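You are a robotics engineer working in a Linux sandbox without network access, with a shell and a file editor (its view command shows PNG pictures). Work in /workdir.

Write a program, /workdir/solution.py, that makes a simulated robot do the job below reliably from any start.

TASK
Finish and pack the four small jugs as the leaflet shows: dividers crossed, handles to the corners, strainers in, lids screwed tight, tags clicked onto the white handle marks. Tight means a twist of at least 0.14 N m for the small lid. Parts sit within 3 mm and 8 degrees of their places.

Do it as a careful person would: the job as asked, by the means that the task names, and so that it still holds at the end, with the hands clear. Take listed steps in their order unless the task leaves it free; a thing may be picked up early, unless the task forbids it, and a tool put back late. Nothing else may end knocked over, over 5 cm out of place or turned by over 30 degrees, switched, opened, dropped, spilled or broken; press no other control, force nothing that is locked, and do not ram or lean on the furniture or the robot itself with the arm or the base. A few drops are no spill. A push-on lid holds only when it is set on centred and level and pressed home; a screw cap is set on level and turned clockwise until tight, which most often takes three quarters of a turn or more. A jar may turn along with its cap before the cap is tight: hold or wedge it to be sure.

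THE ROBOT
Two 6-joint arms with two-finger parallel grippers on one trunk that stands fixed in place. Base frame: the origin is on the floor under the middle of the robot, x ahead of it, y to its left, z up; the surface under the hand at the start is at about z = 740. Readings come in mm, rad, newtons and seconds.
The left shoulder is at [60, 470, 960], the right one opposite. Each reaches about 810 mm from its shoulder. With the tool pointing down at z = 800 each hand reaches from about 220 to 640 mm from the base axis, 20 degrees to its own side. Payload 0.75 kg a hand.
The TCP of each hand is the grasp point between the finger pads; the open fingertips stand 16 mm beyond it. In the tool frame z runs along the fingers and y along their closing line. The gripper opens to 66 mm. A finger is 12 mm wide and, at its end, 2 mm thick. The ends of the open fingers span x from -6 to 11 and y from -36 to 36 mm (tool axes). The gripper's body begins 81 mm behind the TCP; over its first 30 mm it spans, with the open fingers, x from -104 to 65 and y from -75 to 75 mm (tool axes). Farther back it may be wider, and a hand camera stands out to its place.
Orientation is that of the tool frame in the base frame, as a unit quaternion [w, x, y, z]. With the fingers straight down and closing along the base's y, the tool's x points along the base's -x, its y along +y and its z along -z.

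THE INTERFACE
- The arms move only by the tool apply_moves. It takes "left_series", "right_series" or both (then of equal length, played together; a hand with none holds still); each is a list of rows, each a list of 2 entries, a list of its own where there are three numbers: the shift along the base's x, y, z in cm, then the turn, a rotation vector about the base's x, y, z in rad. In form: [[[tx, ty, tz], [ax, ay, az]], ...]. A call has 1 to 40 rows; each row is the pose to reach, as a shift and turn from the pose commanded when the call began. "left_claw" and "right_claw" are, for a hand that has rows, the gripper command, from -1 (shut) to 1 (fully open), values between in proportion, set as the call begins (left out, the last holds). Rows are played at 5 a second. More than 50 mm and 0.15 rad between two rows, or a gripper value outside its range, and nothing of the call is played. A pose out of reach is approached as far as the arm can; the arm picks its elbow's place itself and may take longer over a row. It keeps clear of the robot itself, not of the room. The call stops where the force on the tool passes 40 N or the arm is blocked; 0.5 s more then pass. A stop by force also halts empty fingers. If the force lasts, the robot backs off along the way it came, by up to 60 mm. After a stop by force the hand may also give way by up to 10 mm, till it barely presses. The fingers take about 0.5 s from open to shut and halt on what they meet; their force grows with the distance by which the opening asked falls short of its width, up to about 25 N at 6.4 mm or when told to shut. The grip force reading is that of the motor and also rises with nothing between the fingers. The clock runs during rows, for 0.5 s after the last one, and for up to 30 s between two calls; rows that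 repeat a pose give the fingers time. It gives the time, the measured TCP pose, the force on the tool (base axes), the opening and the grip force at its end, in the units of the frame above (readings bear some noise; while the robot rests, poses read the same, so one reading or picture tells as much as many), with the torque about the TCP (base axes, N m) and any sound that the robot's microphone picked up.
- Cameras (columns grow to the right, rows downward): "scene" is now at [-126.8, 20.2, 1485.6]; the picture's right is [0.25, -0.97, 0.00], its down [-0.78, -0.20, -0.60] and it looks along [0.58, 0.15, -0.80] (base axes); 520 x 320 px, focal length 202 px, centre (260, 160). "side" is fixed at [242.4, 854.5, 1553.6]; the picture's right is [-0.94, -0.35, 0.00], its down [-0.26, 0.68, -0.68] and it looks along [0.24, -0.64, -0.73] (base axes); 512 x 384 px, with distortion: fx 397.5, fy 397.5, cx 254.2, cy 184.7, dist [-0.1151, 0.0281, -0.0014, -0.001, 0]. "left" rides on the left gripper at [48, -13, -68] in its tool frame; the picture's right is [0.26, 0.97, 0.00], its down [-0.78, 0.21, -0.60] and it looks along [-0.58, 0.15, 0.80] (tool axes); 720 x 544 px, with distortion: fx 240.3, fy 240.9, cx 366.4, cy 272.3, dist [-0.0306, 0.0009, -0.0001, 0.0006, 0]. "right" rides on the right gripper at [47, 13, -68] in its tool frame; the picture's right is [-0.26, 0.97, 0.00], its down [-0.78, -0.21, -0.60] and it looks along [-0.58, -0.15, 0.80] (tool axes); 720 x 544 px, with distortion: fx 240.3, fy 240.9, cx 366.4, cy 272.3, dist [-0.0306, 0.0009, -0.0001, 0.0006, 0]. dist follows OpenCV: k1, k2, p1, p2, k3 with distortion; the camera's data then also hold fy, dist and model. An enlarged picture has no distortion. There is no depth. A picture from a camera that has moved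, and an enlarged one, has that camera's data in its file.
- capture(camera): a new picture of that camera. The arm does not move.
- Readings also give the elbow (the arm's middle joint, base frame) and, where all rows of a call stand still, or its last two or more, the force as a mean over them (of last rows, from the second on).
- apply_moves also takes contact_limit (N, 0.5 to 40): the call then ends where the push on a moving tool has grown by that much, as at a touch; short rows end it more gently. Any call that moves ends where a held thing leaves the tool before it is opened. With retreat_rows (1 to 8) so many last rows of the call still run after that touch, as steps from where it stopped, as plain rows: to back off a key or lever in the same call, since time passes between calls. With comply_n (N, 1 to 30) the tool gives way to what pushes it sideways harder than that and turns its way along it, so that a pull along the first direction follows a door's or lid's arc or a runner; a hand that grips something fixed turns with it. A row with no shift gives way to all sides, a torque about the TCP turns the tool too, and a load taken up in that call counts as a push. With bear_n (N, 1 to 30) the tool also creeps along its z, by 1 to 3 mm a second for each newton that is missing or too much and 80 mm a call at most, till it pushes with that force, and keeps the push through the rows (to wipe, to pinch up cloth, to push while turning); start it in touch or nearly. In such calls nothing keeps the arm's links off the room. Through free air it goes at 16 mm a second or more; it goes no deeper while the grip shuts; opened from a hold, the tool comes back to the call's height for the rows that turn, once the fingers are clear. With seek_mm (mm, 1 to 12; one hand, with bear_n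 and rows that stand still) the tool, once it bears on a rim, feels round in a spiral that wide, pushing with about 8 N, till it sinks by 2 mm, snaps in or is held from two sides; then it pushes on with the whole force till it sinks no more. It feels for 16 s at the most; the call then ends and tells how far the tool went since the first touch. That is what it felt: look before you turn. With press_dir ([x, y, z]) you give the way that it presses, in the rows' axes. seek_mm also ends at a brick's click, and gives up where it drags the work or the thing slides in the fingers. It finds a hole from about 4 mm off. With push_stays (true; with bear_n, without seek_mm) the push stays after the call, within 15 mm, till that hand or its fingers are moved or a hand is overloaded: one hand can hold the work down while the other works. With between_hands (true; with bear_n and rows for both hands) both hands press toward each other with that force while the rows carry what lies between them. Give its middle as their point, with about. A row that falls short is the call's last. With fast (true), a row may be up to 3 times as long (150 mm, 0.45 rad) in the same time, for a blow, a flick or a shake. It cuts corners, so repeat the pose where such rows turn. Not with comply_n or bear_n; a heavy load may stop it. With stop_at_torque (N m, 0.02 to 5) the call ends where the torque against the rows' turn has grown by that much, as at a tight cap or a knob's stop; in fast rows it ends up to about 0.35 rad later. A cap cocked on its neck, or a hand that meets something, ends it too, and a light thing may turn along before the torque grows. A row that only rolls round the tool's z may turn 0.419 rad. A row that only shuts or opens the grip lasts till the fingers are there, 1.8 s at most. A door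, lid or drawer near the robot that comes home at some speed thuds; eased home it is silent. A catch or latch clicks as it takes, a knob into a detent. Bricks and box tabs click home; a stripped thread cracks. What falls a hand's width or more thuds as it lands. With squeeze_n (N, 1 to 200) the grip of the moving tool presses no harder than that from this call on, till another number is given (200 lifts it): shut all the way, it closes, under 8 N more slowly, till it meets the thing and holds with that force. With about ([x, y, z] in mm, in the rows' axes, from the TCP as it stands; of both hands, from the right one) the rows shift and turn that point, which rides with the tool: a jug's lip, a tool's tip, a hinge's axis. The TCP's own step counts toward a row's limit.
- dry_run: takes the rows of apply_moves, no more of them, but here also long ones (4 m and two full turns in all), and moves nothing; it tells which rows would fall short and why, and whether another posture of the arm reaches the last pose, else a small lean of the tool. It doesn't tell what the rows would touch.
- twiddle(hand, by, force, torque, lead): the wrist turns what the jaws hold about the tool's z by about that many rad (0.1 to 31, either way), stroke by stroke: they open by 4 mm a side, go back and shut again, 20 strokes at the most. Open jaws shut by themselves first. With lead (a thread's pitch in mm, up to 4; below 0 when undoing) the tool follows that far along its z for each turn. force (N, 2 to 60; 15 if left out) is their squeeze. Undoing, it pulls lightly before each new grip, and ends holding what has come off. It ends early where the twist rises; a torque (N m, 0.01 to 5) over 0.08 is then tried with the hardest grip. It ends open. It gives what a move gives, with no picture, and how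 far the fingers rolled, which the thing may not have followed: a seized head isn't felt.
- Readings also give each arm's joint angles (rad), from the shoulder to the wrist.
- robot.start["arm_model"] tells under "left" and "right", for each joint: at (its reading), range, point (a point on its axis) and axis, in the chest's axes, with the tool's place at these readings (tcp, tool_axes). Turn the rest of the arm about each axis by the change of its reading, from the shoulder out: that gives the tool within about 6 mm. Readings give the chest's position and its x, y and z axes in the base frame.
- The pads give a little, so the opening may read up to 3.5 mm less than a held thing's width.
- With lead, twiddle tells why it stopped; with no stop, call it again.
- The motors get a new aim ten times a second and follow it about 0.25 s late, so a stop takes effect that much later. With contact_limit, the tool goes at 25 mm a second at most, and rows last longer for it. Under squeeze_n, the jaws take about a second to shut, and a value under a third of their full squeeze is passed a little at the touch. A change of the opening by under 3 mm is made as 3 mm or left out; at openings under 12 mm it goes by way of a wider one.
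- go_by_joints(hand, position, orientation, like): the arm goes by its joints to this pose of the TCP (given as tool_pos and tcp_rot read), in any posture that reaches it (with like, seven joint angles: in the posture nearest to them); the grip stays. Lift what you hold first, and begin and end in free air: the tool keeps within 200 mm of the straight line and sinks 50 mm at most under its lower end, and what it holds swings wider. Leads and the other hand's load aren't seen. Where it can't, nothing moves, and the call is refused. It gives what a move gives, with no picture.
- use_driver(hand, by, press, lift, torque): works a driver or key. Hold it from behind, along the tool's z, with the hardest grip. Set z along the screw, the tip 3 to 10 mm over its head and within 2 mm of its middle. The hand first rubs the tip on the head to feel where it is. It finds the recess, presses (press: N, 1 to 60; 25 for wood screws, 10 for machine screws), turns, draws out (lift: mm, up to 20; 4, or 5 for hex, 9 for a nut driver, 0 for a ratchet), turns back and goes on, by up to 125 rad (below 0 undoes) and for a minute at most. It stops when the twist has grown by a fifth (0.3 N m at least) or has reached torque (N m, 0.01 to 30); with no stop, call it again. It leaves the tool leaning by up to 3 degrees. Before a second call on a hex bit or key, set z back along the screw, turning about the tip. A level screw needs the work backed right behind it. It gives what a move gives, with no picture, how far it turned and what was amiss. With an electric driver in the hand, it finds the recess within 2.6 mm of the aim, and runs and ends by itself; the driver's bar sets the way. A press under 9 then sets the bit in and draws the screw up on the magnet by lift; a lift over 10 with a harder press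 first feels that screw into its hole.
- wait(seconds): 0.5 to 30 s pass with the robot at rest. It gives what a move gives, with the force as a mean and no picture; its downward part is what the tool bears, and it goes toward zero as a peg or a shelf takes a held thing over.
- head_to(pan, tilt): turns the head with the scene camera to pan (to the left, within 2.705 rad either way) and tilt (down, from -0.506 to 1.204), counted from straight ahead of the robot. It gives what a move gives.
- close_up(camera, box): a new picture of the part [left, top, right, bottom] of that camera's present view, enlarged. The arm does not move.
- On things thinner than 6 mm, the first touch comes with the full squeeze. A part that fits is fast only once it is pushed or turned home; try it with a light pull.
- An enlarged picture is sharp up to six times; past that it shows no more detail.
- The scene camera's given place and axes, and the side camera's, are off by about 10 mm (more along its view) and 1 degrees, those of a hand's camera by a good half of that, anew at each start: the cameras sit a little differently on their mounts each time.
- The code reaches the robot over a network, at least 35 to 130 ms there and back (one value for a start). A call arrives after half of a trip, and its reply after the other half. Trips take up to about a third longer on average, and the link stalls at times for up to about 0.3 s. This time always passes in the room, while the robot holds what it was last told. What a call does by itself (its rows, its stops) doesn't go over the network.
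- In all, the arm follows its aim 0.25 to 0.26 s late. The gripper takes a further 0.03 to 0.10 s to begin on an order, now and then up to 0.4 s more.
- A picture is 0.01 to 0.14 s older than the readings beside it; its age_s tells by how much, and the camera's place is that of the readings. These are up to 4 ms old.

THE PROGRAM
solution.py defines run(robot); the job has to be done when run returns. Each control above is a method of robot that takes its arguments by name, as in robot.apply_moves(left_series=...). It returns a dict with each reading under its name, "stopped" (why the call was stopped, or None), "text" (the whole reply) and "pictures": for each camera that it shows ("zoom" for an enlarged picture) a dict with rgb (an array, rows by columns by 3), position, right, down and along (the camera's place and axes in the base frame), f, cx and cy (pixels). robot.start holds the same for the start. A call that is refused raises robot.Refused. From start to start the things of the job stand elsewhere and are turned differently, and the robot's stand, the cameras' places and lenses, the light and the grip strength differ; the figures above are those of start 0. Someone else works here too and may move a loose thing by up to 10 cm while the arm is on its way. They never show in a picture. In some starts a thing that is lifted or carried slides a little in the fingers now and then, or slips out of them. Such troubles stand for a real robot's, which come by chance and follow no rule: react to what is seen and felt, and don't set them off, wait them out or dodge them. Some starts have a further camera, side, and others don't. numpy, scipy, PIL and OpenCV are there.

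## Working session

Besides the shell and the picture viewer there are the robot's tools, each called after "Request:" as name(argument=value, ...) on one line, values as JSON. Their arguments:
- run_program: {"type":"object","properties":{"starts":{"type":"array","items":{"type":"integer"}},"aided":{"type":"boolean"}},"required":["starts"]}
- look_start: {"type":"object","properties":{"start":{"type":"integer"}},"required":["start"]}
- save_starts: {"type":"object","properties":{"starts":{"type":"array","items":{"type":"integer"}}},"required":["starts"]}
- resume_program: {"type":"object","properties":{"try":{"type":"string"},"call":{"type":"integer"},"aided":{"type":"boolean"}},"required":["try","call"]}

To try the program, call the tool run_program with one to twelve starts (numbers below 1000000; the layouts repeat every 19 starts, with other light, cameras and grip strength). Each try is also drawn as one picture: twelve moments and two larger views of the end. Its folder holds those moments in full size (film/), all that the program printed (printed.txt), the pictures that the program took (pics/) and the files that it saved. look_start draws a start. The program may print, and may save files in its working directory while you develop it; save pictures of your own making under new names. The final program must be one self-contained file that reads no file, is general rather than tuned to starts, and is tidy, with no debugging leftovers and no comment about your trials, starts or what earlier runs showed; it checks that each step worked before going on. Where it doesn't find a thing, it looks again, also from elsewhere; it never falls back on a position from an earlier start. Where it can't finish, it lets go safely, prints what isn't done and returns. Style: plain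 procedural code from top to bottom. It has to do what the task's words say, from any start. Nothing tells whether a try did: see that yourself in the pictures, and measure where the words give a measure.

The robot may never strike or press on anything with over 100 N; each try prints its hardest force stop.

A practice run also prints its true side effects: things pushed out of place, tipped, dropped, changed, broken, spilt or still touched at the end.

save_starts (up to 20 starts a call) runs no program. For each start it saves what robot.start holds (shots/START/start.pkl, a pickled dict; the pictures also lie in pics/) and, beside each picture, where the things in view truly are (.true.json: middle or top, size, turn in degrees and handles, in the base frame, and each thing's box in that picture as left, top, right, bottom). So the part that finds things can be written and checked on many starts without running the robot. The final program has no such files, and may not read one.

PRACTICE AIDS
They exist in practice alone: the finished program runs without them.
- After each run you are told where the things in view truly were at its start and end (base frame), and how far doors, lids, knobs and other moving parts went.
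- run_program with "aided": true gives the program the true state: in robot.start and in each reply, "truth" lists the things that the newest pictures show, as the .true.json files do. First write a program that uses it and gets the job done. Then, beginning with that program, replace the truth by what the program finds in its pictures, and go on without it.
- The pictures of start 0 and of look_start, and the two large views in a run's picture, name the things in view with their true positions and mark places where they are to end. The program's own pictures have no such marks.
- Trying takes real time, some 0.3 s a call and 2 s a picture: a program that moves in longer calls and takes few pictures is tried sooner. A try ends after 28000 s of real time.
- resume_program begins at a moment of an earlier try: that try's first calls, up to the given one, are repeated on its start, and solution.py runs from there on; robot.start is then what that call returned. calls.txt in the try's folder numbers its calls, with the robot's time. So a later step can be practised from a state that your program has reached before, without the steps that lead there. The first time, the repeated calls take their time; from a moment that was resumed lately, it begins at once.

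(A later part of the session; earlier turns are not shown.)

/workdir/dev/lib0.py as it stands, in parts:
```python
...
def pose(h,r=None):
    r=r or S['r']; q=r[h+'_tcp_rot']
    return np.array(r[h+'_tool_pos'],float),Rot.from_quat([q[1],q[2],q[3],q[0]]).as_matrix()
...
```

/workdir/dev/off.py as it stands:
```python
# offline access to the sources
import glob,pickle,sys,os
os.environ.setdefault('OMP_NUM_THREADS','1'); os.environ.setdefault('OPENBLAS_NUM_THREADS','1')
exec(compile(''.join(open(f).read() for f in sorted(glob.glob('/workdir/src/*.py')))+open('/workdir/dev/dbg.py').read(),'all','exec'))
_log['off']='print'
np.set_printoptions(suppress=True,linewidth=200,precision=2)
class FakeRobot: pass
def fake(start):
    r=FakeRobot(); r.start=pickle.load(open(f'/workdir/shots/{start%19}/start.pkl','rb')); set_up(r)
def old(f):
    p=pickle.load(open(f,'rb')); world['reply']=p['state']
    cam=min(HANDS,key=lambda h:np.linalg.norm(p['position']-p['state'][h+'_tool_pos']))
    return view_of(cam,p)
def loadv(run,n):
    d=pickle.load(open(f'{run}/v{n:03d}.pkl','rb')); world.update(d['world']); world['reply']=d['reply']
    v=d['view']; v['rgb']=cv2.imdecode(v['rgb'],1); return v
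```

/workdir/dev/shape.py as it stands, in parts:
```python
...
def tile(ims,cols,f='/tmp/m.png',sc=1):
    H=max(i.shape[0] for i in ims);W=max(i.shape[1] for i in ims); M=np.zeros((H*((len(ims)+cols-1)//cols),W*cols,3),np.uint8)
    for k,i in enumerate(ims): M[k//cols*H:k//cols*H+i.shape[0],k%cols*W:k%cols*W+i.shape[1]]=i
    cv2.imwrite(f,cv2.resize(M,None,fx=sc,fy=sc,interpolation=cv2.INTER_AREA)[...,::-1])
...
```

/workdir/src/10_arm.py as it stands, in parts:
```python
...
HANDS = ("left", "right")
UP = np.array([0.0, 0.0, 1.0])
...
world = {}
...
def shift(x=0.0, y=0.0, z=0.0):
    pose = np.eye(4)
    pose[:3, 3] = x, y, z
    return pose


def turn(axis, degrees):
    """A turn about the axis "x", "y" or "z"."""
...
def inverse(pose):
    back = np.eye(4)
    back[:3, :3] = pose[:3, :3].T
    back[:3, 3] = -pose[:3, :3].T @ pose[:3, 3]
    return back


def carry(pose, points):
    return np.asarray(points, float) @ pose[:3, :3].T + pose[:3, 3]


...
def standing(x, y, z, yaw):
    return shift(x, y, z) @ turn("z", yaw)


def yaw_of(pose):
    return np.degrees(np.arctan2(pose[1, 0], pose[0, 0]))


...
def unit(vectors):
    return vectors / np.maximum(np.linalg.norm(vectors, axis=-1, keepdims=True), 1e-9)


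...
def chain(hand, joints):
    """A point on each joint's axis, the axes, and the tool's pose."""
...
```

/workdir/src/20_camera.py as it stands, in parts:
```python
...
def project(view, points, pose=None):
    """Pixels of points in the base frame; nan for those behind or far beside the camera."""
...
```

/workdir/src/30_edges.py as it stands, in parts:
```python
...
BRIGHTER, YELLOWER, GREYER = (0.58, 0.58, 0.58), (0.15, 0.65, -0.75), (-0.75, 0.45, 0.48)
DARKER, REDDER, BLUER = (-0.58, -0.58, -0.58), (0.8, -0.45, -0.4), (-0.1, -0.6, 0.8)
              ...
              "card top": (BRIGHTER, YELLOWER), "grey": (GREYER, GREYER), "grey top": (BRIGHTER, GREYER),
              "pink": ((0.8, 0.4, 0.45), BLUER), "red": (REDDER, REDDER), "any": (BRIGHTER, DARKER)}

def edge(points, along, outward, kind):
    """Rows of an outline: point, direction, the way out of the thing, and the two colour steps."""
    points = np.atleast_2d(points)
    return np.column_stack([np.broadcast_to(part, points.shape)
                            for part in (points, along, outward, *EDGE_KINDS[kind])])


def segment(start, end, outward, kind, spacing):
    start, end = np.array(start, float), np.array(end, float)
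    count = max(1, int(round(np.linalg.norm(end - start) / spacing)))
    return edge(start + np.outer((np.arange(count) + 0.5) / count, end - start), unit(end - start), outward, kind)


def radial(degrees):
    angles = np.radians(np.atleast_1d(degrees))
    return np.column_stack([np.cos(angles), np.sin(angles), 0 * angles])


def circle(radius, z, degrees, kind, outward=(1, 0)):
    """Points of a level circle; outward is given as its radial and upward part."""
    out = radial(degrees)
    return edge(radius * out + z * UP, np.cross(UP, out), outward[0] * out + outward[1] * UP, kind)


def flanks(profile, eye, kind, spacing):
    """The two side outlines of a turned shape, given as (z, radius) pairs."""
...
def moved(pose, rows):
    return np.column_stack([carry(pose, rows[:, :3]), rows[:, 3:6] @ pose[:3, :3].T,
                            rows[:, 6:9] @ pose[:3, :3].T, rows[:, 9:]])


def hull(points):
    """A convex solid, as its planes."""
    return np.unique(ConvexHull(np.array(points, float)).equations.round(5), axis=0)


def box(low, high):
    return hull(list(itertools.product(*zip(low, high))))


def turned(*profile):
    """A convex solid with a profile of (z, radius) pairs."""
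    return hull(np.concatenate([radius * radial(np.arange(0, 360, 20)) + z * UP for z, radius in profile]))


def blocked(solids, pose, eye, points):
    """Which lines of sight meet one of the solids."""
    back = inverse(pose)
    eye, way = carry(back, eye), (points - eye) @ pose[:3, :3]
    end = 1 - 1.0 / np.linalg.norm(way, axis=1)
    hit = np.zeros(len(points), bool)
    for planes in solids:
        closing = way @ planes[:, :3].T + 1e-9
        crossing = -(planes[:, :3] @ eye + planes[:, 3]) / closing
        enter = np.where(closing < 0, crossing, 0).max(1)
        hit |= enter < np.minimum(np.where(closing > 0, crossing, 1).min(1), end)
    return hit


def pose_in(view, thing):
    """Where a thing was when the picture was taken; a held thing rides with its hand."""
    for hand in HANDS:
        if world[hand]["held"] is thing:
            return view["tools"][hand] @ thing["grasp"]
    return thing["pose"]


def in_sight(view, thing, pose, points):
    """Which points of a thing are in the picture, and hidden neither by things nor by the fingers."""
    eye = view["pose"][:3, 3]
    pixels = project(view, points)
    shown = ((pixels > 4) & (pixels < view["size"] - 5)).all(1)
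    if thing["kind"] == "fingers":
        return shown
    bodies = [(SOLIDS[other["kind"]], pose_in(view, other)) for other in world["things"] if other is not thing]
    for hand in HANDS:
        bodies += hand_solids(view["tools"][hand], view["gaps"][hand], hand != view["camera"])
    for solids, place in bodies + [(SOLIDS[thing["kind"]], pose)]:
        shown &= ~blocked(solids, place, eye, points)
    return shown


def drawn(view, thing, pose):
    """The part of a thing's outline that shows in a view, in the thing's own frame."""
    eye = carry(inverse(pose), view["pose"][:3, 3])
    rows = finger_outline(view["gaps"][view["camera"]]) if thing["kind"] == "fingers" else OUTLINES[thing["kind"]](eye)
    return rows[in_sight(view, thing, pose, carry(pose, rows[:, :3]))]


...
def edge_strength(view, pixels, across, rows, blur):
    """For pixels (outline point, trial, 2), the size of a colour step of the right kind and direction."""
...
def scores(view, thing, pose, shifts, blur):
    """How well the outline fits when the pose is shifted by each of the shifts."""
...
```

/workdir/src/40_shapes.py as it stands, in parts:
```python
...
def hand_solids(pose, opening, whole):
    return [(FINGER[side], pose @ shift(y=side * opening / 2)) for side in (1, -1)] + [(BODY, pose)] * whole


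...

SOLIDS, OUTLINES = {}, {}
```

View /tmp/m.png

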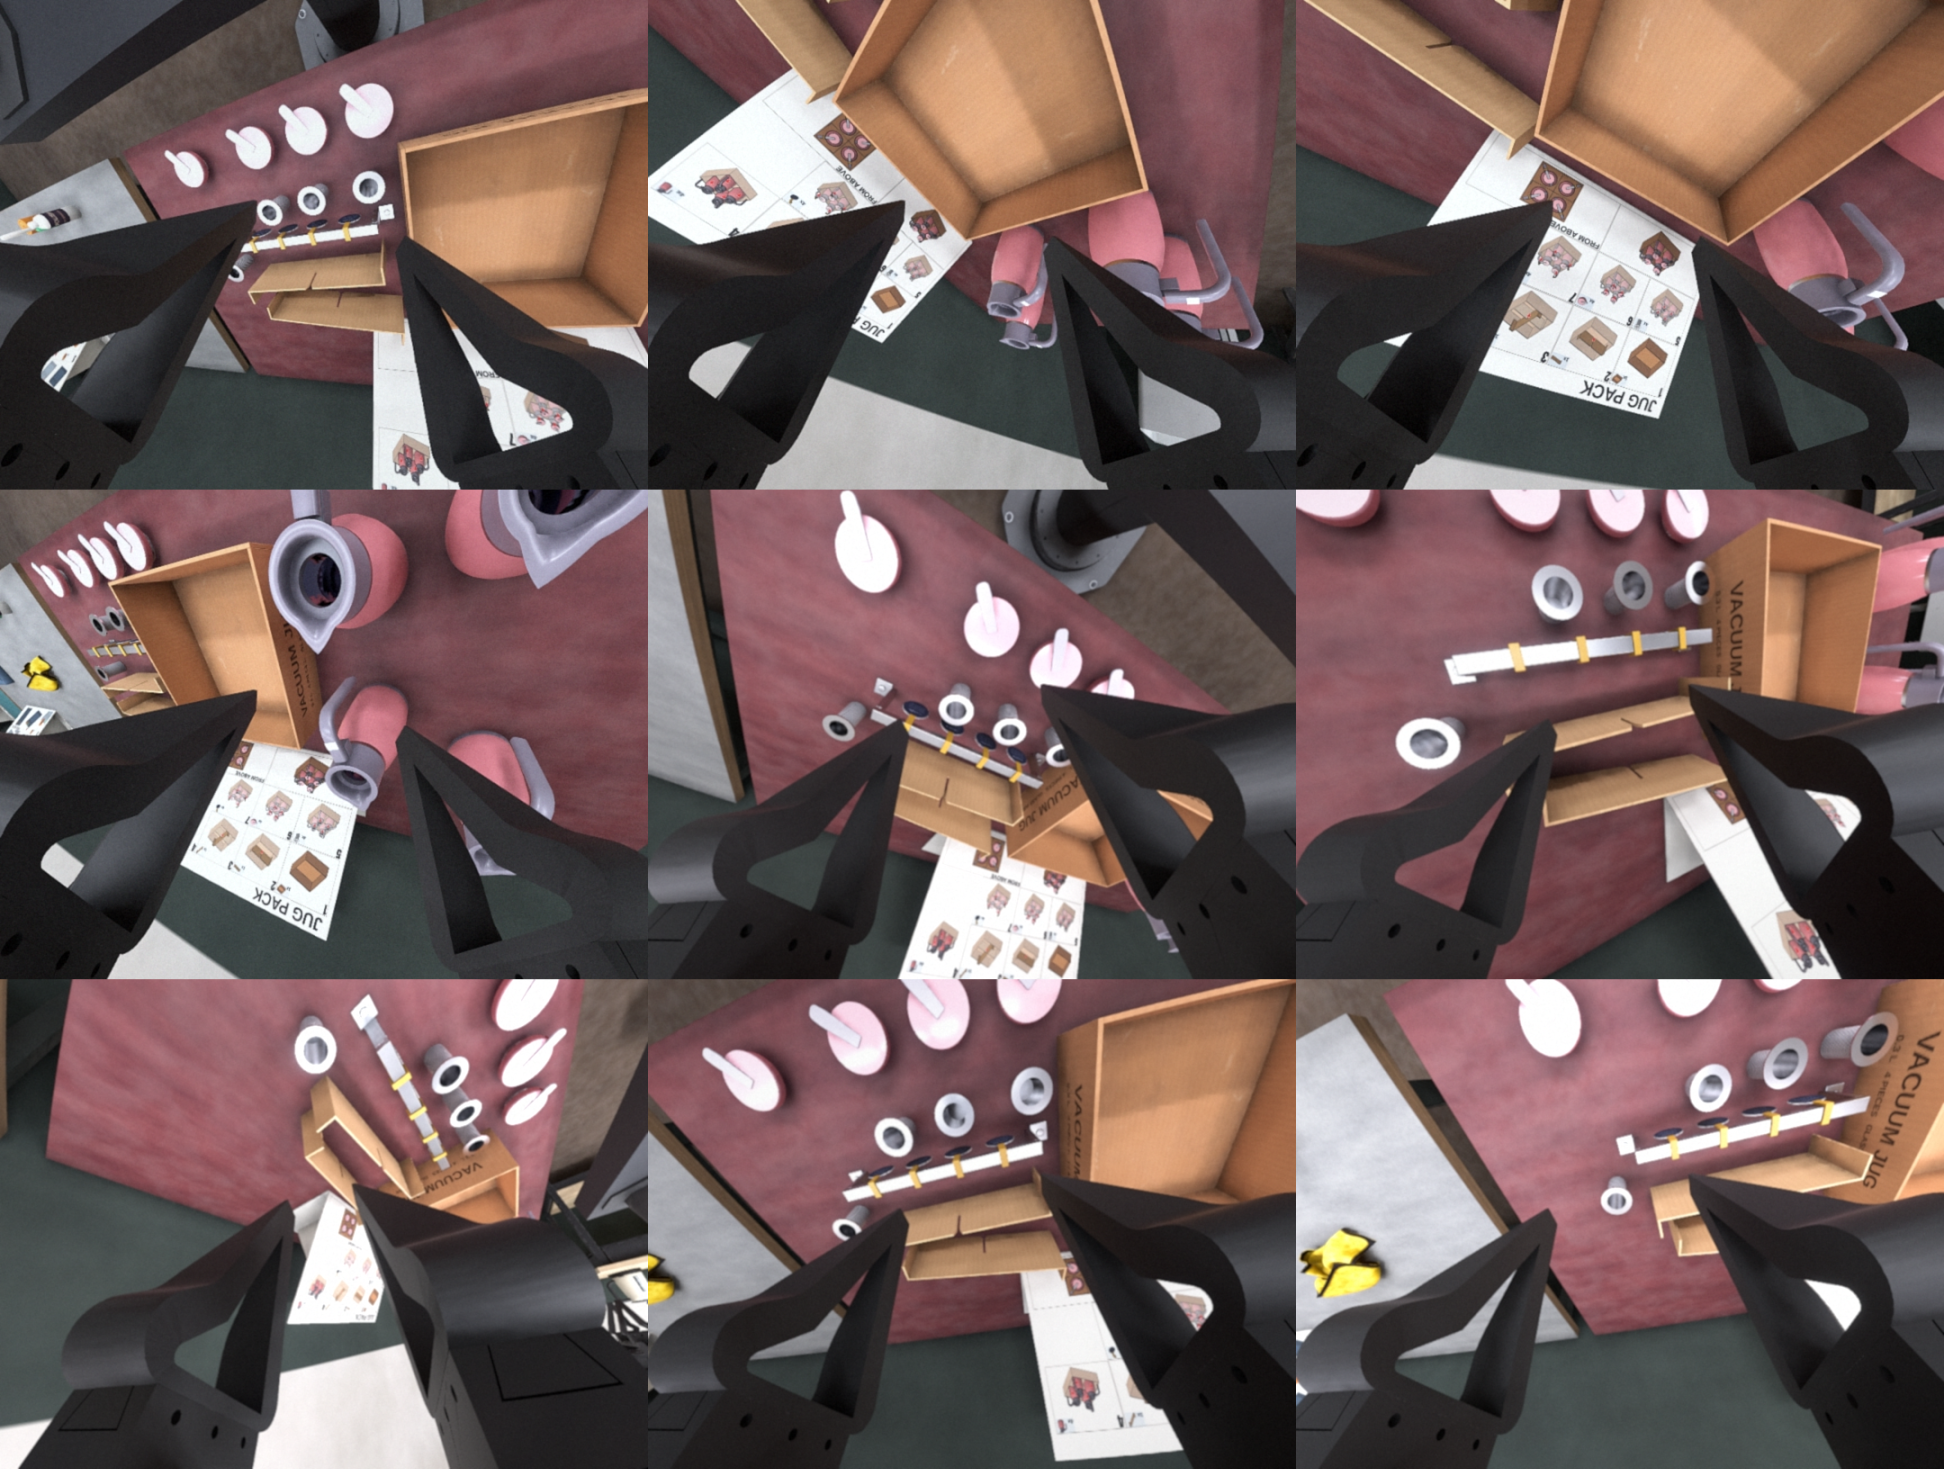

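```bash
cd /workdir && timeout 60 python - <<'E'
import cv2,numpy as np
ims=[cv2.imread(f'runs/003_start0/L_leaf{k}.png') for k in range(4)]
print([i.shape for i in ims])
ims=[cv2.rotate(i,cv2.ROTATE_180) for i in ims]
H=max(i.shape[0] for i in ims);W=max(i.shape[1] for i in ims)
M=np.zeros((2*H,2*W,3),np.uint8)
for k,i in enumerate(ims): M[k//2*H:k//2*H+i.shape[0],k%2*W:k%2*W+i.shape[1]]=i
cv2.imwrite('/tmp/m.png',M)
E
python tr.py 2>/dev/null | head -5 | cut -c1-300; cat tr.py; cat shots/0/pics/000_scene.true.json | head -c 1500
```

```text
[(546, 720, 3), (546, 720, 3), (546, 720, 3), (546, 720, 3)]
== start 0
   card divider [535.0, -90.0, 785.0] [240.0, 56.0, 90.0] -90.0 0 {}
   card divider [618.0, -72.0, 785.0] [240.0, 56.0, 90.0] -99.0 180 {}
   clip tag [460.0, -68.0, 780.0] [36.0, 21.0, 55.0] -90.0 0 {}
   clip tag [460.0, -14.0, 780.0] [36.0, 21.0, 55.0] -90.0 0 {}
import json,glob,sys
for s in range(19):
    th={}
    for f in sorted(glob.glob(f'shots/{s}/pics/*.true.json')):
        for t in json.load(open(f))['things']:
            th[(t['name'],tuple(t['centre']))]=t
    print('== start',s)
    for k in sorted(th):
        t=th[k]
        print('  ',t['name'],t['centre'],t['size'],t['yaw'],t['tilt'],{kk:v for kk,v in t.items() if kk not in('name','centre','size','yaw','tilt','box','foot_top_z')})
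{"time_s": 0.0, "things": [{"name": "display carton", "centre": [489.0, 194.0, 790.0], "size": [251.0, 251.0, 100.0], "yaw": -90.0, "tilt": 0, "foot_top_z": [740.0, 840.0], "box": [219, 108, 289, 172]}, {"name": "card divider", "centre": [535.0, -90.0, 785.0], "size": [240.0, 56.0, 90.0], "yaw": -90.0, "tilt": 0, "foot_top_z": [740.0, 830.0], "box": [292, 131, 351, 154]}, {"name": "card divider", "centre": [618.0, -72.0, 785.0], "size": [240.0, 56.0, 90.0], "yaw": -99.0, "tilt": 180, "foot_top_z": [740.0, 830.0], "box": [292, 113, 346, 139]}, {"name": "small jug", "centre": [383.0, 412.0, 826.0], "size": [128.0, 88.0, 172.0], "yaw": -2.0, "tilt": 0, "foot_top_z": [740.0, 912.0], "box": [189, 117, 217, 158]}, {"name": "tea strainer", "centre": [404.0, 26.0, 767.0], "size": [42.0, 42.0, 54.0], "yaw": -86.0, "tilt": 0, "foot_top_z": [740.0, 794.0], "box": [285, 155, 295, 169]}, {"name": "small jug", "centre": [353.0, 533.0, 826.0], "size": [128.0, 88.0, 172.0], "yaw": -5.0, "tilt": 0, "foot_top_z": [740.0, 912.0], "box": [157, 117, 191, 158]}, {"name": "tea strainer", "centre": [407.0, -57.0, 767.0], "size": [42.0, 42.0, 54.0], "yaw": -103.0, "tilt": 0, "foot_top_z": [740.0, 794.0], "box": [305, 158, 315, 172]}, {"name": "small jug", "centre": [566.0, 418.0, 826.0], "size": [128.0, 88.0, 172.0], "yaw": 19.0, "tilt": 0, "foot_top_z": [740.0, 912.0], "box": [206, 91, 227, 130]}, {"name": "tea strainer", "centre": [412.0, -131.0, 767.0], "size": [42.0, 42.0, 54.0], "yaw": -92.0, "t
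```

View /tmp/m.png

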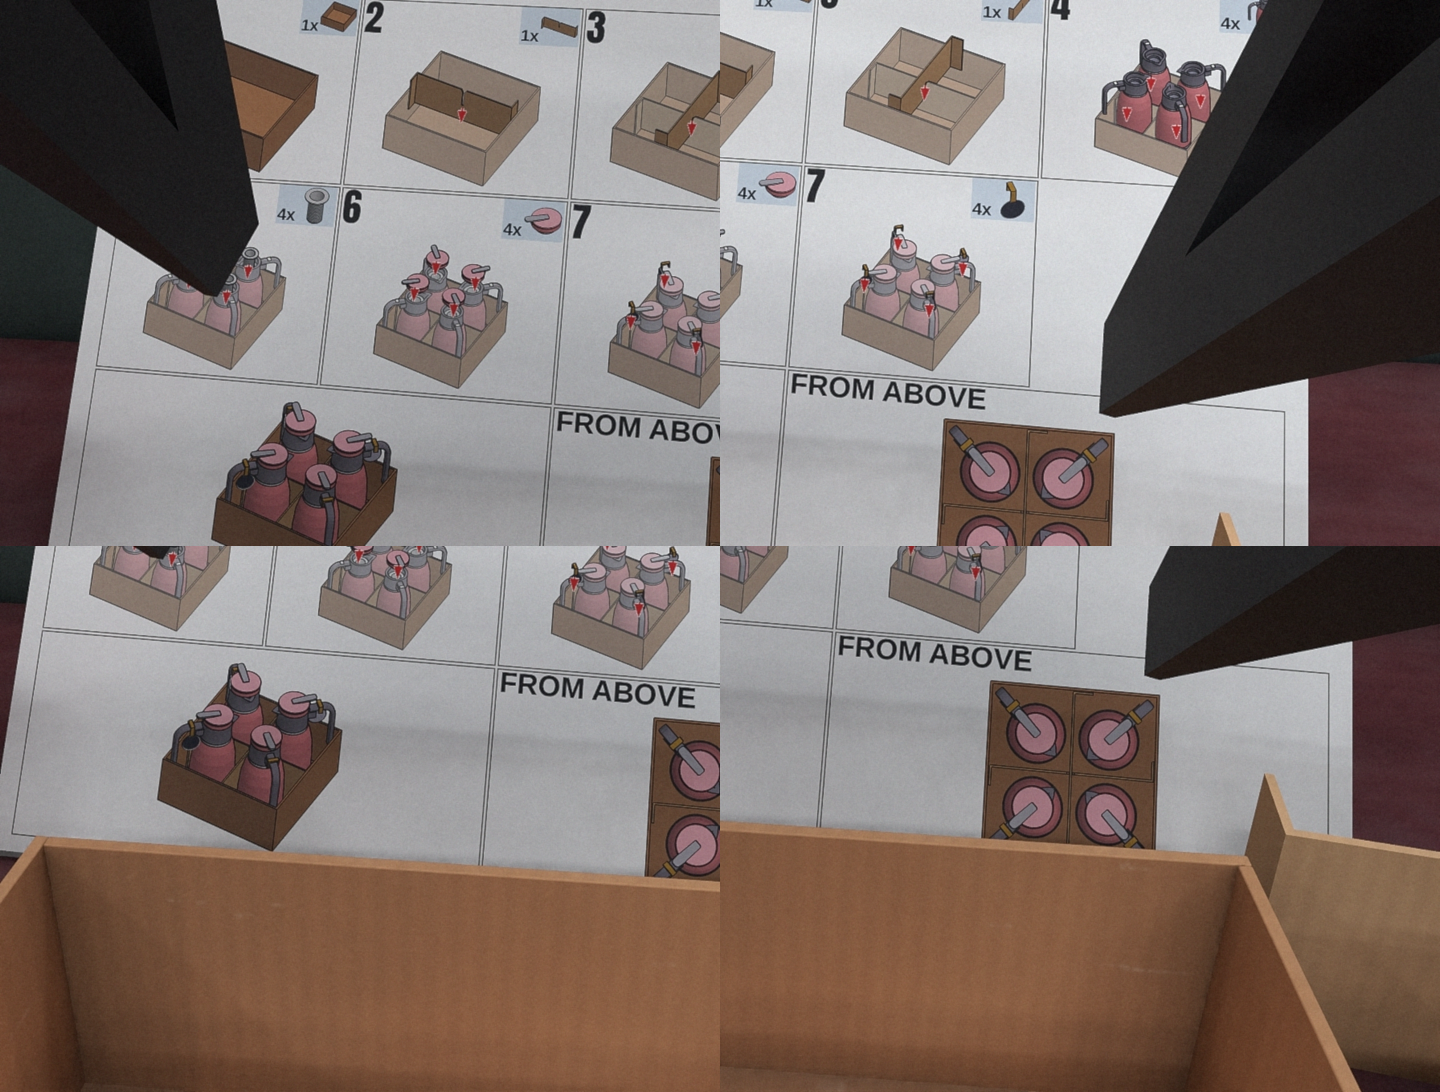

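```bash
cd /workdir && timeout 60 python - <<'E'
import cv2,numpy as np,pickle
ims=[]
for s in range(19):
    p=pickle.load(open(f'shots/{s}/start.pkl','rb'))['pictures']['left']['rgb'][:400,:,::-1]
    ims.append(cv2.resize(p,None,fx=.5,fy=.5,interpolation=cv2.INTER_AREA))
ims.append(ims[0]*0)
cv2.imwrite('/tmp/m.png',np.vstack([np.hstack(ims[k:k+5]) for k in range(0,20,5)]))
E
python tr.py | awk '/== start/{printf "\n%s %s:",$2,$3} /jug|carton|divider|lid|strainer/{gsub(/[\[\],]/,""); printf " %s(%d,%d,%d)",substr($2,1,3),$3,$4,$9}'
```

```text
start 0: div(535,-90,-90) div(618,-72,-99) car(489,194,-90) jug(353,533,-5) jug(383,412,-2) jug(566,418,19) jug(632,583,-9) lid(311,-52,32) lid(311,36,38) lid(312,-141,43) str(404,26,-86) str(407,-57,-103) str(412,-131,-92) str(515,-258,-88)
start 1: div(519,-61,-88) div(606,-98,-85) car(470,215,-89) jug(357,587,2) jug(379,427,9) jug(536,600,-38) jug(560,432,-8) lid(311,-52,32) lid(311,36,38) lid(312,-141,43) str(400,-129,-85) str(402,40,-102) str(404,-43,-83) str(407,-199,-100)
start 2: div(526,-91,-87) div(630,-89,-91) car(505,190,-92) jug(355,577,2) jug(359,419,8) jug(577,440,-13) jug(595,585,-12) lid(311,-52,32) lid(311,36,38) lid(312,-141,43) str(315,152,-55) str(397,-211,-90) str(397,-140,-92) str(398,-61,-93)
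start 3: div(529,-101,-90) div(613,-116,-88) car(460,210,-90) jug(367,585,28) jug(370,423,26) jug(589,409,-14) jug(594,576,-26) lid(311,-52,32) lid(311,36,38) lid(312,-141,43) str(396,16,-94) str(397,-68,-90) str(401,-197,-91) str(407,-137,-91)
start 4: div(525,-91,-91) div(607,-93,-94) car(473,220,-90) jug(336,530,1) jug(338,416,-10) jug(528,442,-18) jug(554,622,24) lid(311,-52,32) lid(311,36,38) lid(312,-141,43) str(397,-141,-95) str(397,-55,-86) str(397,20,-90) str(404,-220,-76)
start 5:
start 6: div(519,-78,-93) div(608,-102,-86) car(460,210,-90) jug(352,592,36) jug(354,442,-6) jug(548,437,29) jug(599,605,5) lid(311,-52,32) lid(311,36,38) lid(312,-141,43) str(397,-57,-90) str(401,-216,-104) str(403,16,-90) str(406,-129,-66)
start 7: div(533,-112,-89) div(645,-121,-91) car(441,216,-92) jug(361,591,3) jug(386,448,0) jug(523,577,9) jug(561,418,5) lid(311,-52,32) lid(311,36,38) lid(312,-141,43) str(397,-57,-90) str(400,5,-100) str(401,-146,-81) str(405,-227,-77)
start 8: div(523,-109,-89) div(600,-90,-90) car(460,210,-90) jug(353,601,32) jug(354,425,0) jug(557,422,12) jug(611,566,-22) lid(311,-52,32) lid(311,36,38) lid(312,-141,43) str(397,-134,-90) str(398,13,-86) str(399,-70,-83) str(407,-213,-82)
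start 9: div(522,-109,-88) div(633,-56,-85) car(459,212,-91) jug(349,410,2) jug(366,543,-18) jug(583,444,5) jug(620,605,7) lid(311,-52,32) lid(311,36,38) lid(312,-141,43) str(398,6,-82) str(403,-144,-90) str(404,-70,-84) str(410,-261,-51)
start 10:
start 11:
start 12:
start 13:
start 14: div(525,-102,-88) div(611,-70,-86) car(490,212,-90) jug(339,415,-10) jug(359,550,-7) jug(519,598,6) jug(526,414,10) lid(311,-52,32) lid(311,36,38) lid(312,-141,43) str(396,-124,-86) str(402,-53,-87) str(409,23,-84) str(411,-211,-94)
start 15: div(520,-98,-91) div(597,-102,-89) car(460,210,-90) jug(351,426,-8) jug(367,608,15) jug(571,616,-32) jug(618,423,-18) lid(311,-52,32) lid(311,36,38) lid(312,-141,43) str(397,-134,-90) str(403,-64,-95) str(404,22,-98) str(405,-207,-100)
start 16: div(517,-78,-90) div(603,-103,-88) car(470,224,-91) jug(355,426,5) jug(376,607,-5) jug(521,454,-8) jug(604,609,6) lid(311,-52,32) lid(311,36,38) lid(312,-141,43) str(398,53,-91) str(399,-229,-82) str(402,-36,-73) str(410,-102,-100)
start 17: div(519,-108,-89) div(604,-70,-87) car(460,210,-90) jug(349,405,-5) jug(371,551,21) jug(561,447,-10) jug(561,614,21) lid(311,-52,32) lid(311,36,38) lid(312,-141,43) str(403,-234,-70) str(403,-50,-93) str(406,13,-91) str(407,-135,-95)
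start 18: div(529,-49,-88) div(600,-90,-90) car(500,217,-90) jug(342,422,-10) jug(370,574,1) jug(604,430,-11) jug(658,567,-10) lid(311,-52,32) lid(311,36,38) lid(312,-141,43) str(334,133,-91) str(407,-146,-85) str(408,-240,-88) str(410,-40,-94)
```

View /tmp/m.png

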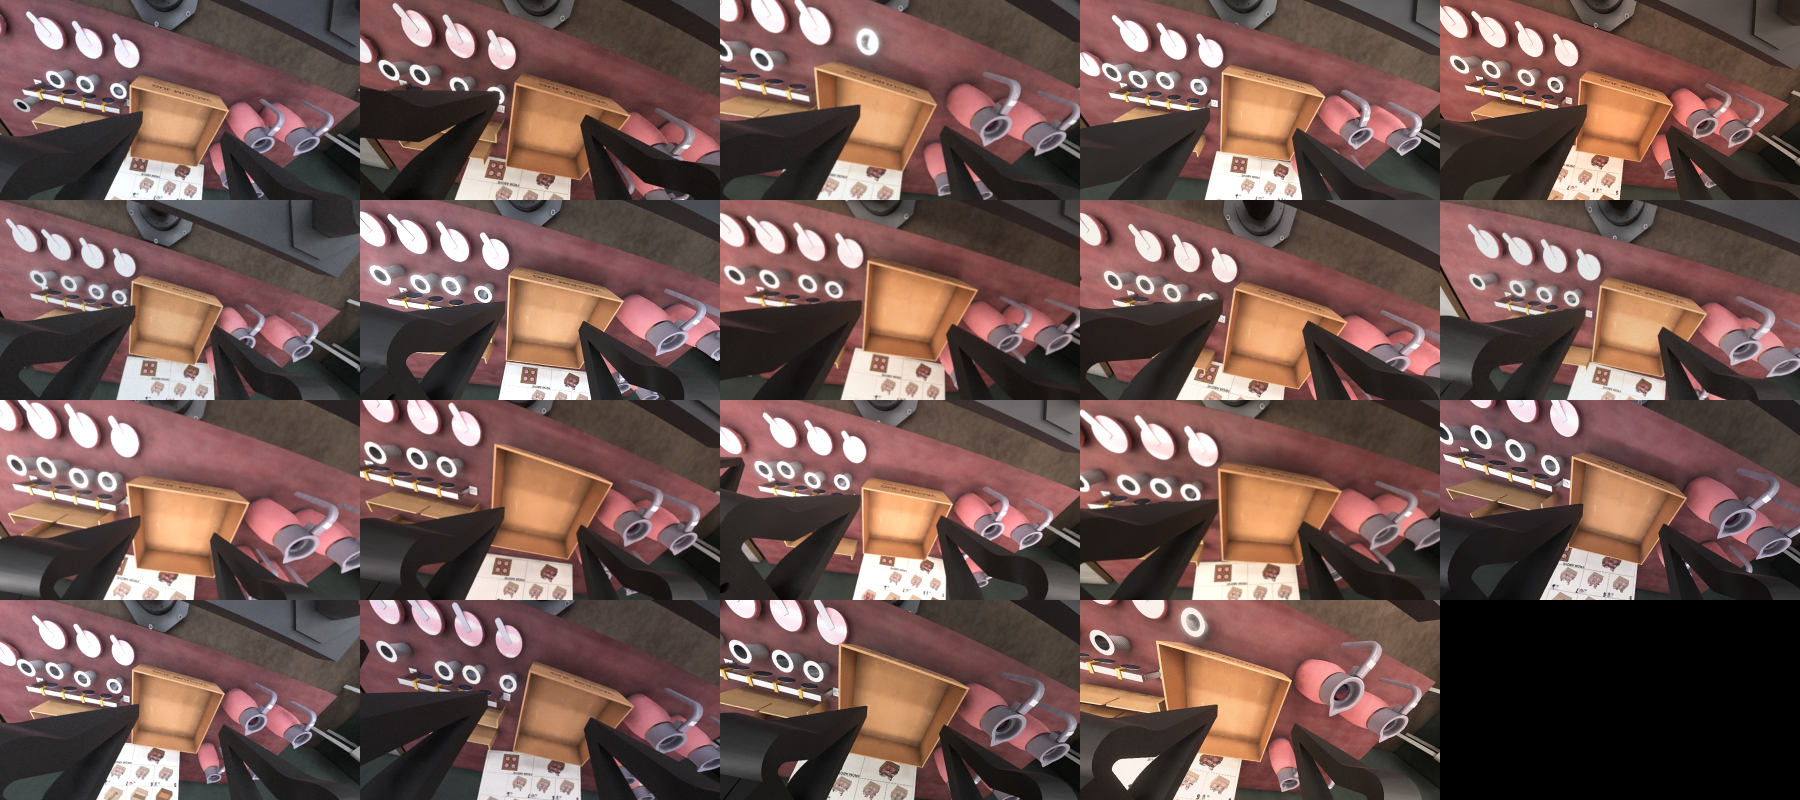

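```bash
cd /workdir && python - <<'E'
import re
p='src/30_edges.py'; s=open(p).read()
s=s.replace('''"red": (REDDER, REDDER), "any": (BRIGHTER, DARKER)}''','''"red": (REDDER, REDDER), "any": (BRIGHTER, DARKER),
              "yellow": ((0.5, 0.35, -0.8), YELLOWER)}''')
s=s.replace('''def radial(degrees):''','''def polygon(corners, kind, spacing, outward=1):
    """The edges of a level face whose corners go round anticlockwise."""
    corners = np.array(corners, float)
    return np.concatenate([segment(a, b, outward * unit(np.cross(b - a, UP)), kind, spacing)
                           for a, b in zip(corners, np.roll(corners, -1, 0))])


def rectangle(x, y, z):
    return [(x[0], y[0], z), (x[1], y[0], z), (x[1], y[1], z), (x[0], y[1], z)]


def radial(degrees):''')
a=s.index('def hull(points)'); b=s.index('def pose_in')
s=s[:a]+'''def hull(points):
    """A convex solid: its planes, and points along its edges."""
    points = np.array(points, float)
    skin = ConvexHull(points)
    sides = {tuple(sorted(pair)) for face in skin.simplices for pair in itertools.combinations(face, 2)}
    dots = np.concatenate([np.linspace(points[a], points[b], int(np.linalg.norm(points[a] - points[b]) / 6) + 2)
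                           for a, b in sorted(sides)])
    return np.unique(skin.equations.round(4), axis=0), dots[np.unique((dots / 5).round(), axis=0, return_index=True)[1]]


def box(low, high):
    return hull(list(itertools.product(*zip(low, high))))


def turned(*profile, angles=range(0, 360, 20)):
    """A convex solid with a profile of (z, radius) pairs."""
    return hull(np.concatenate([radius * radial(angles) + z * UP for z, radius in profile]))


def blocked(solids, pose, eye, points, grown):
    """Which lines of sight meet one of the solids, these being grown by so many mm."""
    eye, way = carry(inverse(pose), eye), (points - eye) @ pose[:3, :3]
    end = 1 - 0.5 / np.linalg.norm(way, axis=1)
    hit = np.zeros(len(points), bool)
    for planes, _ in solids:
        closing = way @ planes[:, :3].T + 1e-9
        crossing = (grown - planes[:, :3] @ eye - planes[:, 3]) / closing
        enter = np.where(closing < 0, crossing, 0).max(1)
        hit |= enter < np.minimum(np.where(closing > 0, crossing, 1).min(1), end)
    return hit


'''+s[b:]
a=s.index('    bodies = [(SOLIDS[other'); b=s.index('def drawn')
s=s[:a]+'''    for other in world["things"]:
        if other is not thing:
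            shown &= ~blocked(SOLIDS[other["kind"]], pose_in(view, other), eye, points, -0.3)
    for hand in HANDS:
        for solids, place in hand_solids(view["tools"][hand], view["gaps"][hand], hand != view["camera"]):
            shown &= ~blocked(solids, place, eye, points, 0.5)
    return shown & ~blocked(SOLIDS[thing["kind"]], pose, eye, points, -0.8)


'''+s[b:]
open(p,'w').write(s)

p='src/40_shapes.py'; s=open(p).read()
s=s[:s.index('SOLIDS, OUTLINES = {}, {}')]+'''def facing(eye, half, step):
    """Angles round a turned shape on the side toward the eye."""
    return np.degrees(np.arctan2(eye[1], eye[0])) + np.arange(-half, half + 1, step)


# Each thing has its origin in the middle of its foot; a tag and the rail have it in the middle of their top.
OUTER, INNER, WALL_TOP, FLOOR = 125.5, 121.5, 100.0, 4.0
CARD_LENGTH, CARD_HEIGHT, CARD_HALF, FLAP = 120.0, 90.0, 1.5, 28.0
RIM, MARK, CELL = 172.3, (-52.0, 0.0, 169.6), 53.8
JUG_BODY = ((0, 41), (7, 43.4), (30, 44), (50, 43.9), (70, 43.3), (90, 42), (110, 38.9), (132, 31.3))
CAP_LOW, CAP_TOP, STRAINER_TOP, CLIP = 13.4, 26.0, 54.0, 2.5
LEVER = [(3.9, 5.7, 29.5), (-32, 7.1, 31), (-41, 5.8, 31), (-43.9, 3, 31)]
LEVER += [(x, -y, z) for x, y, z in LEVER[::-1]]


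def carton_outline(eye):
    rows = [polygon(rectangle((-OUTER, OUTER), (-OUTER, OUTER), WALL_TOP), "card top", 7),
            polygon(rectangle((-INNER, INNER), (-INNER, INNER), WALL_TOP), "bright", 7, -1)]
    for out in radial((0, 90, 180, 270)):
        if eye @ out > OUTER + 30:
            along = OUTER * np.cross(UP, out)
            rows.append(segment(OUTER * out - along, OUTER * out + along, -UP, "card", 14))
    return np.concatenate(rows)


def divider_outline(flap, eye):
    """flap: the side (1 or -1) to which the flap at +x is folded; 1 has its slot above, -1 below."""
    rows = []
    for end in (1, -1):
        x, inner, y = end * CARD_LENGTH, end * (CARD_LENGTH - 2 * CARD_HALF), end * flap
        for side in (1, -1):
            rows.append(segment((6 * end, side * CARD_HALF, CARD_HEIGHT), (inner, side * CARD_HALF, CARD_HEIGHT),
                                (0, side, 0), "card top", 5))
            if side * eye[1] > 20:
                rows.append(segment((6 * end, side * CARD_HALF, 0), (inner, side * CARD_HALF, 0), -UP, "any", 8))
        corners = ((x, -y * CARD_HALF), (x, y * FLAP), (inner, y * FLAP), (inner, y * CARD_HALF))
        for a, b, out in zip(corners, corners[1:], ((end, 0, 0), (0, y, 0), (-end, 0, 0))):
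            rows.append(segment((*a, CARD_HEIGHT), (*b, CARD_HEIGHT), out, "card top", 2.5))
        for corner, first, second in zip(corners, ((0, -y), (end, 0), (0, y)), ((end, 0), (0, y), (-end, 0))):
            shows = np.array([first, second]) @ (eye[:2] - corner) > 0
            if shows[0] != shows[1]:
                rows.append(segment((*corner, 3), (*corner, CARD_HEIGHT - 3), (*np.add(first, second), 0), "any", 6))
    return np.concatenate(rows)


def divider_solids(flap):
    return [box((-CARD_LENGTH, -CARD_HALF, 0), (CARD_LENGTH, CARD_HALF, CARD_HEIGHT))] + [
        box((end * (CARD_LENGTH - 2 * CARD_HALF), 0, 0), (end * CARD_LENGTH, end * flap * FLAP, CARD_HEIGHT))
        for end in (1, -1)]


def jug_outline(eye):
    angles, near = np.arange(0, 360, 8.0), facing(eye, 64, 8)
    rows = [circle(29.3, RIM, angles[(angles > 30) & (angles < 330) & (abs(angles - 180) > 16)], "grey top"),
            circle(22.8, RIM, angles[5:-4], "bright", (-1, 0)), circle(15.3, 157.5, angles[::2], "dark"),
            flanks(((141, 29.5), (169, 29.5)), eye, "grey", 5), flanks(JUG_BODY[1:], eye, "pink", 6),
            circle(30.4, 132.4, near, "pink", (0, 1)), circle(43.4, 7, near, "pink", (0, -1)),
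            polygon(rectangle((-56.5, -47.4), (-6.35, 6.35), MARK[2]), "bright", 3)]
    for side in (1, -1):
        rows.append(segment((-32, 7 * side, 167), (-64, 7 * side, 167), (0, side, 0), "grey top", 3))
        if abs(eye[1]) < 0.3 * abs(eye[0] + 79):
            rows.append(segment((-79, 7 * side, 65), (-79, 7 * side, 145), (0, side, 0), "grey", 8))
    return np.concatenate(rows)


def lid_outline(eye):
    angles = np.arange(0, 360, 8.0)
    rows = [circle(29.5, CAP_TOP, angles[abs(angles - 180) > 20], "bright"), polygon(LEVER, "grey", 2.5),
            flanks(((CAP_LOW + 1, 29.5), (CAP_TOP - 2, 29.5)), eye, "red", 3), flanks(((1, 22.2), (12, 22.2)), eye, "grey", 3)]
    if eye[2] < np.hypot(*eye[:2]):
        rows.append(circle(29.5, CAP_LOW, facing(eye, 64, 8), "red", (0, -1)))
    return np.concatenate(rows)


def strainer_outline(eye):
    angles = np.arange(0, 360, 10.0)
    return np.concatenate([circle(21.2, STRAINER_TOP, angles, "any"), circle(12.7, STRAINER_TOP, angles[::2], "any"),
                           flanks(((4, 13.8), (46, 13.8)), eye, "grey", 3)])


def tag_outline(eye):
    rows = [polygon(rectangle((-4.05, 4.05), (-10.65, 10.65), 0), "yellow", 1.5),
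            segment((-4.05, -10.65, -21.6), (4.05, -10.65, -21.6), -UP, "yellow", 2)]
    rows += [segment((4.05 * side, -10.65, -3), (4.05 * side, -10.65, -21), (side, 0, 0), "yellow", 2) for side in (1, -1)]
    if eye[1] < -30:
        out = radial(np.arange(110, 431, 10))[:, (0, 2, 1)]
        rows.append(edge(18 * out + (0, -10.7, -37.1), np.cross(out, (0, 1, 0)), out, "any"))
    return np.concatenate(rows)


def rail_outline(eye):
    return np.concatenate([polygon(rectangle((-123, 123), (-7, 7), 0), "grey top", 5)])


OUTLINES = {"carton": carton_outline, "divider": lambda eye: divider_outline(1, eye),
            "cross divider": lambda eye: divider_outline(-1, eye), "jug": jug_outline, "lid": lid_outline,
            "strainer": strainer_outline, "tag": tag_outline, "rail": rail_outline}
SOLIDS = {"carton": [hull(carry(turn("z", angle), list(itertools.product((INNER, OUTER), (-OUTER, OUTER), (0, WALL_TOP)))))
                     for angle in (0, 90, 180, 270)],
          "divider": divider_solids(1), "cross divider": divider_solids(-1),
          "jug": [turned(*JUG_BODY[1::2], (0, 42)), turned((132, 29.5), (156, 29.5)), box((-84, -7, 58), (-74.5, 7, 152)),
                  hull([(x, y, z) for x, z in ((-28, 169), (-65, 169), (-79, 162), (-84, 150), (-28, 152)) for y in (7, -7)]),
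                  hull([(44, 0, RIM), (26, 13, RIM), (26, -13, RIM), (28, 0, 152)])]
                 + [turned((156, 26), (156, 29.3), (RIM, 26), (RIM, 29.3), angles=(a, a + 20, a + 40)) for a in range(0, 360, 40)],
          "lid": [turned((0, 22.2), (CAP_LOW, 22.2)), turned((CAP_LOW, 29.5), (CAP_TOP, 29.5)), box((-43.9, -6, 27), (3.9, 6, 30.5))],
          "strainer": [turned((0, 12), (3, 13.8), (52, 13.8)), turned((52.3, 21.2), (STRAINER_TOP, 21.2))],
          "tag": [box((-4, -10.65, -CLIP), (4, 10.65, 0)), box((-4, -10.65, -21.6), (4, -8.2, 0)), box((-4, 8.2, -14), (4, 10.65, 0)),
                  hull([(18 * x, y, 18 * z - 37.1) for x, z, _ in radial(range(0, 360, 30)) for y in (-10.7, -8.7)])],
          "rail": [box((-123, -7, -9), (123, 7, 0))] + [box((110 * end, -9, -66), (128 * end, 9, -9)) for end in (1, -1)]}
# The height of each kind's top face above its origin, and of its origin above the table at the start.
TOPS = {"carton": (WALL_TOP, 0), "divider": (CARD_HEIGHT, 0), "cross divider": (CARD_HEIGHT, 0), "jug": (RIM, 0),
        "lid": (CAP_TOP, 0), "strainer": (STRAINER_TOP, 0), "tag": (0, 68.0), "rail": (0, 68.0 - CLIP)}
'''
open(p,'w').write(s)
E
cat > src/45_find.py <<'E'


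# ---------------------------------------------------------------- finding things

def top_outline(kind):
    """The level edges at the top of a thing."""
    rows = OUTLINES[kind](1000 * UP)
    rows = rows[(np.abs(rows[:, 2] - TOPS[kind][0]) < 6) & (np.abs(rows[:, 5]) < 0.3)]
    return rows[::len(rows) // 90 + 1]


def edge_maps(view, colours, grid, blur):
    """Over a level grid, how well the picture shows an edge that faces each of 16 ways."""
    pixels = project(view, grid)
    by_x, by_y = project(view, grid + (0.2, 0, 0)) - pixels, project(view, grid + (0, 0.2, 0)) - pixels
    maps = []
    for x, y, _ in radial(np.arange(16) * 22.5):
        across = np.nan_to_num(unit(x * by_y - y * by_x))[..., ::-1] * (-1, 1)
        size, fitting = edge_strength(view, pixels, across, np.tile(np.r_[np.zeros(9), colours], (len(grid), 1)), blur)
        maps.append(fitting * size / (size + 0.12))
    return np.array(maps, np.float32)


def candidates(views, kind, z, low, high, yaws, step=2.0):
    """Poses of a kind with its origin at a height, inside an area, best first with their scores."""
    rows = top_outline(kind)
    border = int(np.linalg.norm(rows[:, :2], axis=1).max() / step) + 2
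    xs, ys = (np.arange(a - border * step, b + border * step, step) for a, b in zip(low, high))
    grid = np.stack(np.meshgrid(xs, ys, [z + TOPS[kind][0]], indexing="ij"), -1)[:, :, 0]
    colours, which = np.unique(rows[:, 9:], axis=0, return_inverse=True)
    total, weight = 0.0, np.full(grid.shape[:2], 0.3, np.float32)
    for view in views:
        coarse = grid[::3, ::3].reshape(-1, 3)
        shown = in_sight(view, {"kind": kind}, shift(z=-999), coarse).reshape(grid[::3, ::3].shape[:2])
        shown = cv2.resize(shown.astype(np.float32), None, fx=3, fy=3)[:len(xs), :len(ys)]
        if shown.any():
            away = np.linalg.norm(grid - view["pose"][:3, 3], axis=-1)
            trust = shown * np.minimum(1, (view["focus"][0] / away) ** 2).astype(np.float32)
            blur = max(0.8, round(0.4 * step * view["focus"][0] / away[shown > 0].min()))
            total = total + trust * np.array([edge_maps(view, pair, grid, blur) for pair in colours])
            weight += trust
    if np.ndim(total) == 0:
        return []
    total /= weight
    best = np.zeros((2, len(xs) - 2 * border, len(ys) - 2 * border), np.float32)
    for yaw in yaws:
        placed = moved(turn("z", yaw), rows)
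        across = np.cross(placed[:, 3:6], UP)
        across *= np.sign((across * placed[:, 6:9]).sum(1, keepdims=True))
        ways = np.round(np.degrees(np.arctan2(across[:, 1], across[:, 0])) / 22.5).astype(int) % 16
        score = np.zeros_like(best[0])
        for colour, way, (i, j) in zip(which.ravel(), ways, np.round(placed[:, :2] / step).astype(int) + border):
            score += total[colour, way, i:i + score.shape[0], j:j + score.shape[1]]
        best[1][score > best[0]] = yaw
        best[0] = np.maximum(best[0], score)
    found = []
    for _ in range(8):
        i, j = np.unravel_index(best[0].argmax(), best[0].shape)
        found.append((standing(xs[i + border], ys[j + border], z, best[1, i, j]), best[0, i, j] / len(rows)))
        cv2.circle(best[0], (int(j), int(i)), int(min(border, 40 / step)), 0, -1)
    return found
E
cat > /tmp/a.py <<'E'
exec(open('dev/off.py').read()); exec(open('dev/shape.py').read())
import time
def calviews(r):
    V=[loadv(r,n) for n in range(1,15)]; world.update(pickle.load(open(r+'/cp_cal.pkl','rb'))['world'])
    for v in V:
        h=v['camera']; v['tools'][h]=chain(h,v['joints']+world[h]['zero'])[2]; v['pose']=v['tools'][h]@world[h]['mount']
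    return V
V=calviews(sys.argv[1])
for kind,lo,hi,yaws,n in (('carton',(380,60),(640,340),np.arange(-40,41,1.),2),('jug',(270,300),(760,720),np.arange(0,360,10),6),('divider',(400,-300),(760,60),np.arange(-130,-50,1.),3),('cross divider',(400,-300),(760,60),np.arange(-130,-50,1.),3),
   ('lid',(265,-380),(700,330),np.arange(0,360,10),6),('strainer',(265,-380),(700,330),(0,),6),('rail',(380,-200),(560,0),np.arange(-100,-80,1.),2),('tag',(420,-260),(500,60),(-90,),6)):
    t=time.time(); c=candidates(V,kind,740+TOPS[kind][1],lo,hi,yaws); print(kind,'%.1fs'%(time.time()-t),' '.join('(%d %d %d: %.2f)'%(p[0,3],p[1,3],yaw_of(p),s) for p,s in c[:n]))
E
timeout 400 python /tmp/a.py runs/008_start0; timeout 400 python /tmp/a.py runs/008_start6
```

```text
carton 10.4s (488 194 0: 0.58) (488 238 0: 0.32)
jug 7.1s (586 424 19: 0.50) (654 578 -10: 0.48) (404 410 0: 0.45) (644 630 130: 0.24) (486 392 -159: 0.24) (694 544 -70: 0.24)
divider 5.0s (532 -92 -90: 0.58) (616 -78 -98: 0.40) (532 -46 -90: 0.36)
cross divider 4.7s (616 -76 -98: 0.51) (532 -92 -90: 0.46) (532 -140 -90: 0.37)
lid 11.8s (313 -50 30: 0.46) (313 40 39: 0.45) (313 -138 39: 0.43) (311 -274 39: 0.38) (451 -36 -89: 0.17) (451 6 90: 0.17)
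strainer 5.7s (403 -58 0: 0.73) (407 -132 0: 0.72) (511 -262 0: 0.67) (403 26 0: 0.65) (681 82 0: 0.28) (685 112 0: 0.26)
rail 2.5s (456 -98 -90: 0.66) (456 -144 -90: 0.58)
tag 0.5s (458 -124 -90: 0.43) (460 -16 -90: 0.42) (458 -70 -90: 0.42) (456 -178 -90: 0.39) (446 -14 -90: 0.20) (442 -124 -90: 0.15)
carton 10.2s (462 212 0: 0.71) (462 258 0: 0.36)
jug 7.2s (566 448 30: 0.47) (620 608 10: 0.44) (376 442 169: 0.25) (536 408 -159: 0.22) (464 406 -159: 0.21) (600 656 139: 0.21)
divider 5.9s (520 -78 -92: 0.61) (610 -102 -85: 0.47) (522 -38 -92: 0.39)
cross divider 6.7s (610 -102 -85: 0.64) (520 -78 -92: 0.44) (522 -34 -91: 0.40)
lid 13.6s (317 -48 30: 0.43) (319 -224 39: 0.41) (317 -136 50: 0.41) (317 42 39: 0.37) (455 8 90: 0.17) (283 -248 -179: 0.17)
strainer 6.6s (407 -130 0: 0.70) (399 -56 0: 0.70) (405 16 0: 0.66) (401 -216 0: 0.66) (699 164 0: 0.24) (407 -16 0: 0.24)
rail 3.5s (460 -96 -90: 0.64) (460 -52 -90: 0.55)
tag 0.6s (464 -14 -90: 0.35) (462 -122 -90: 0.35) (464 -68 -90: 0.34) (462 -176 -90: 0.32) (450 -12 -90: 0.16) (450 -70 -90: 0.14)
```

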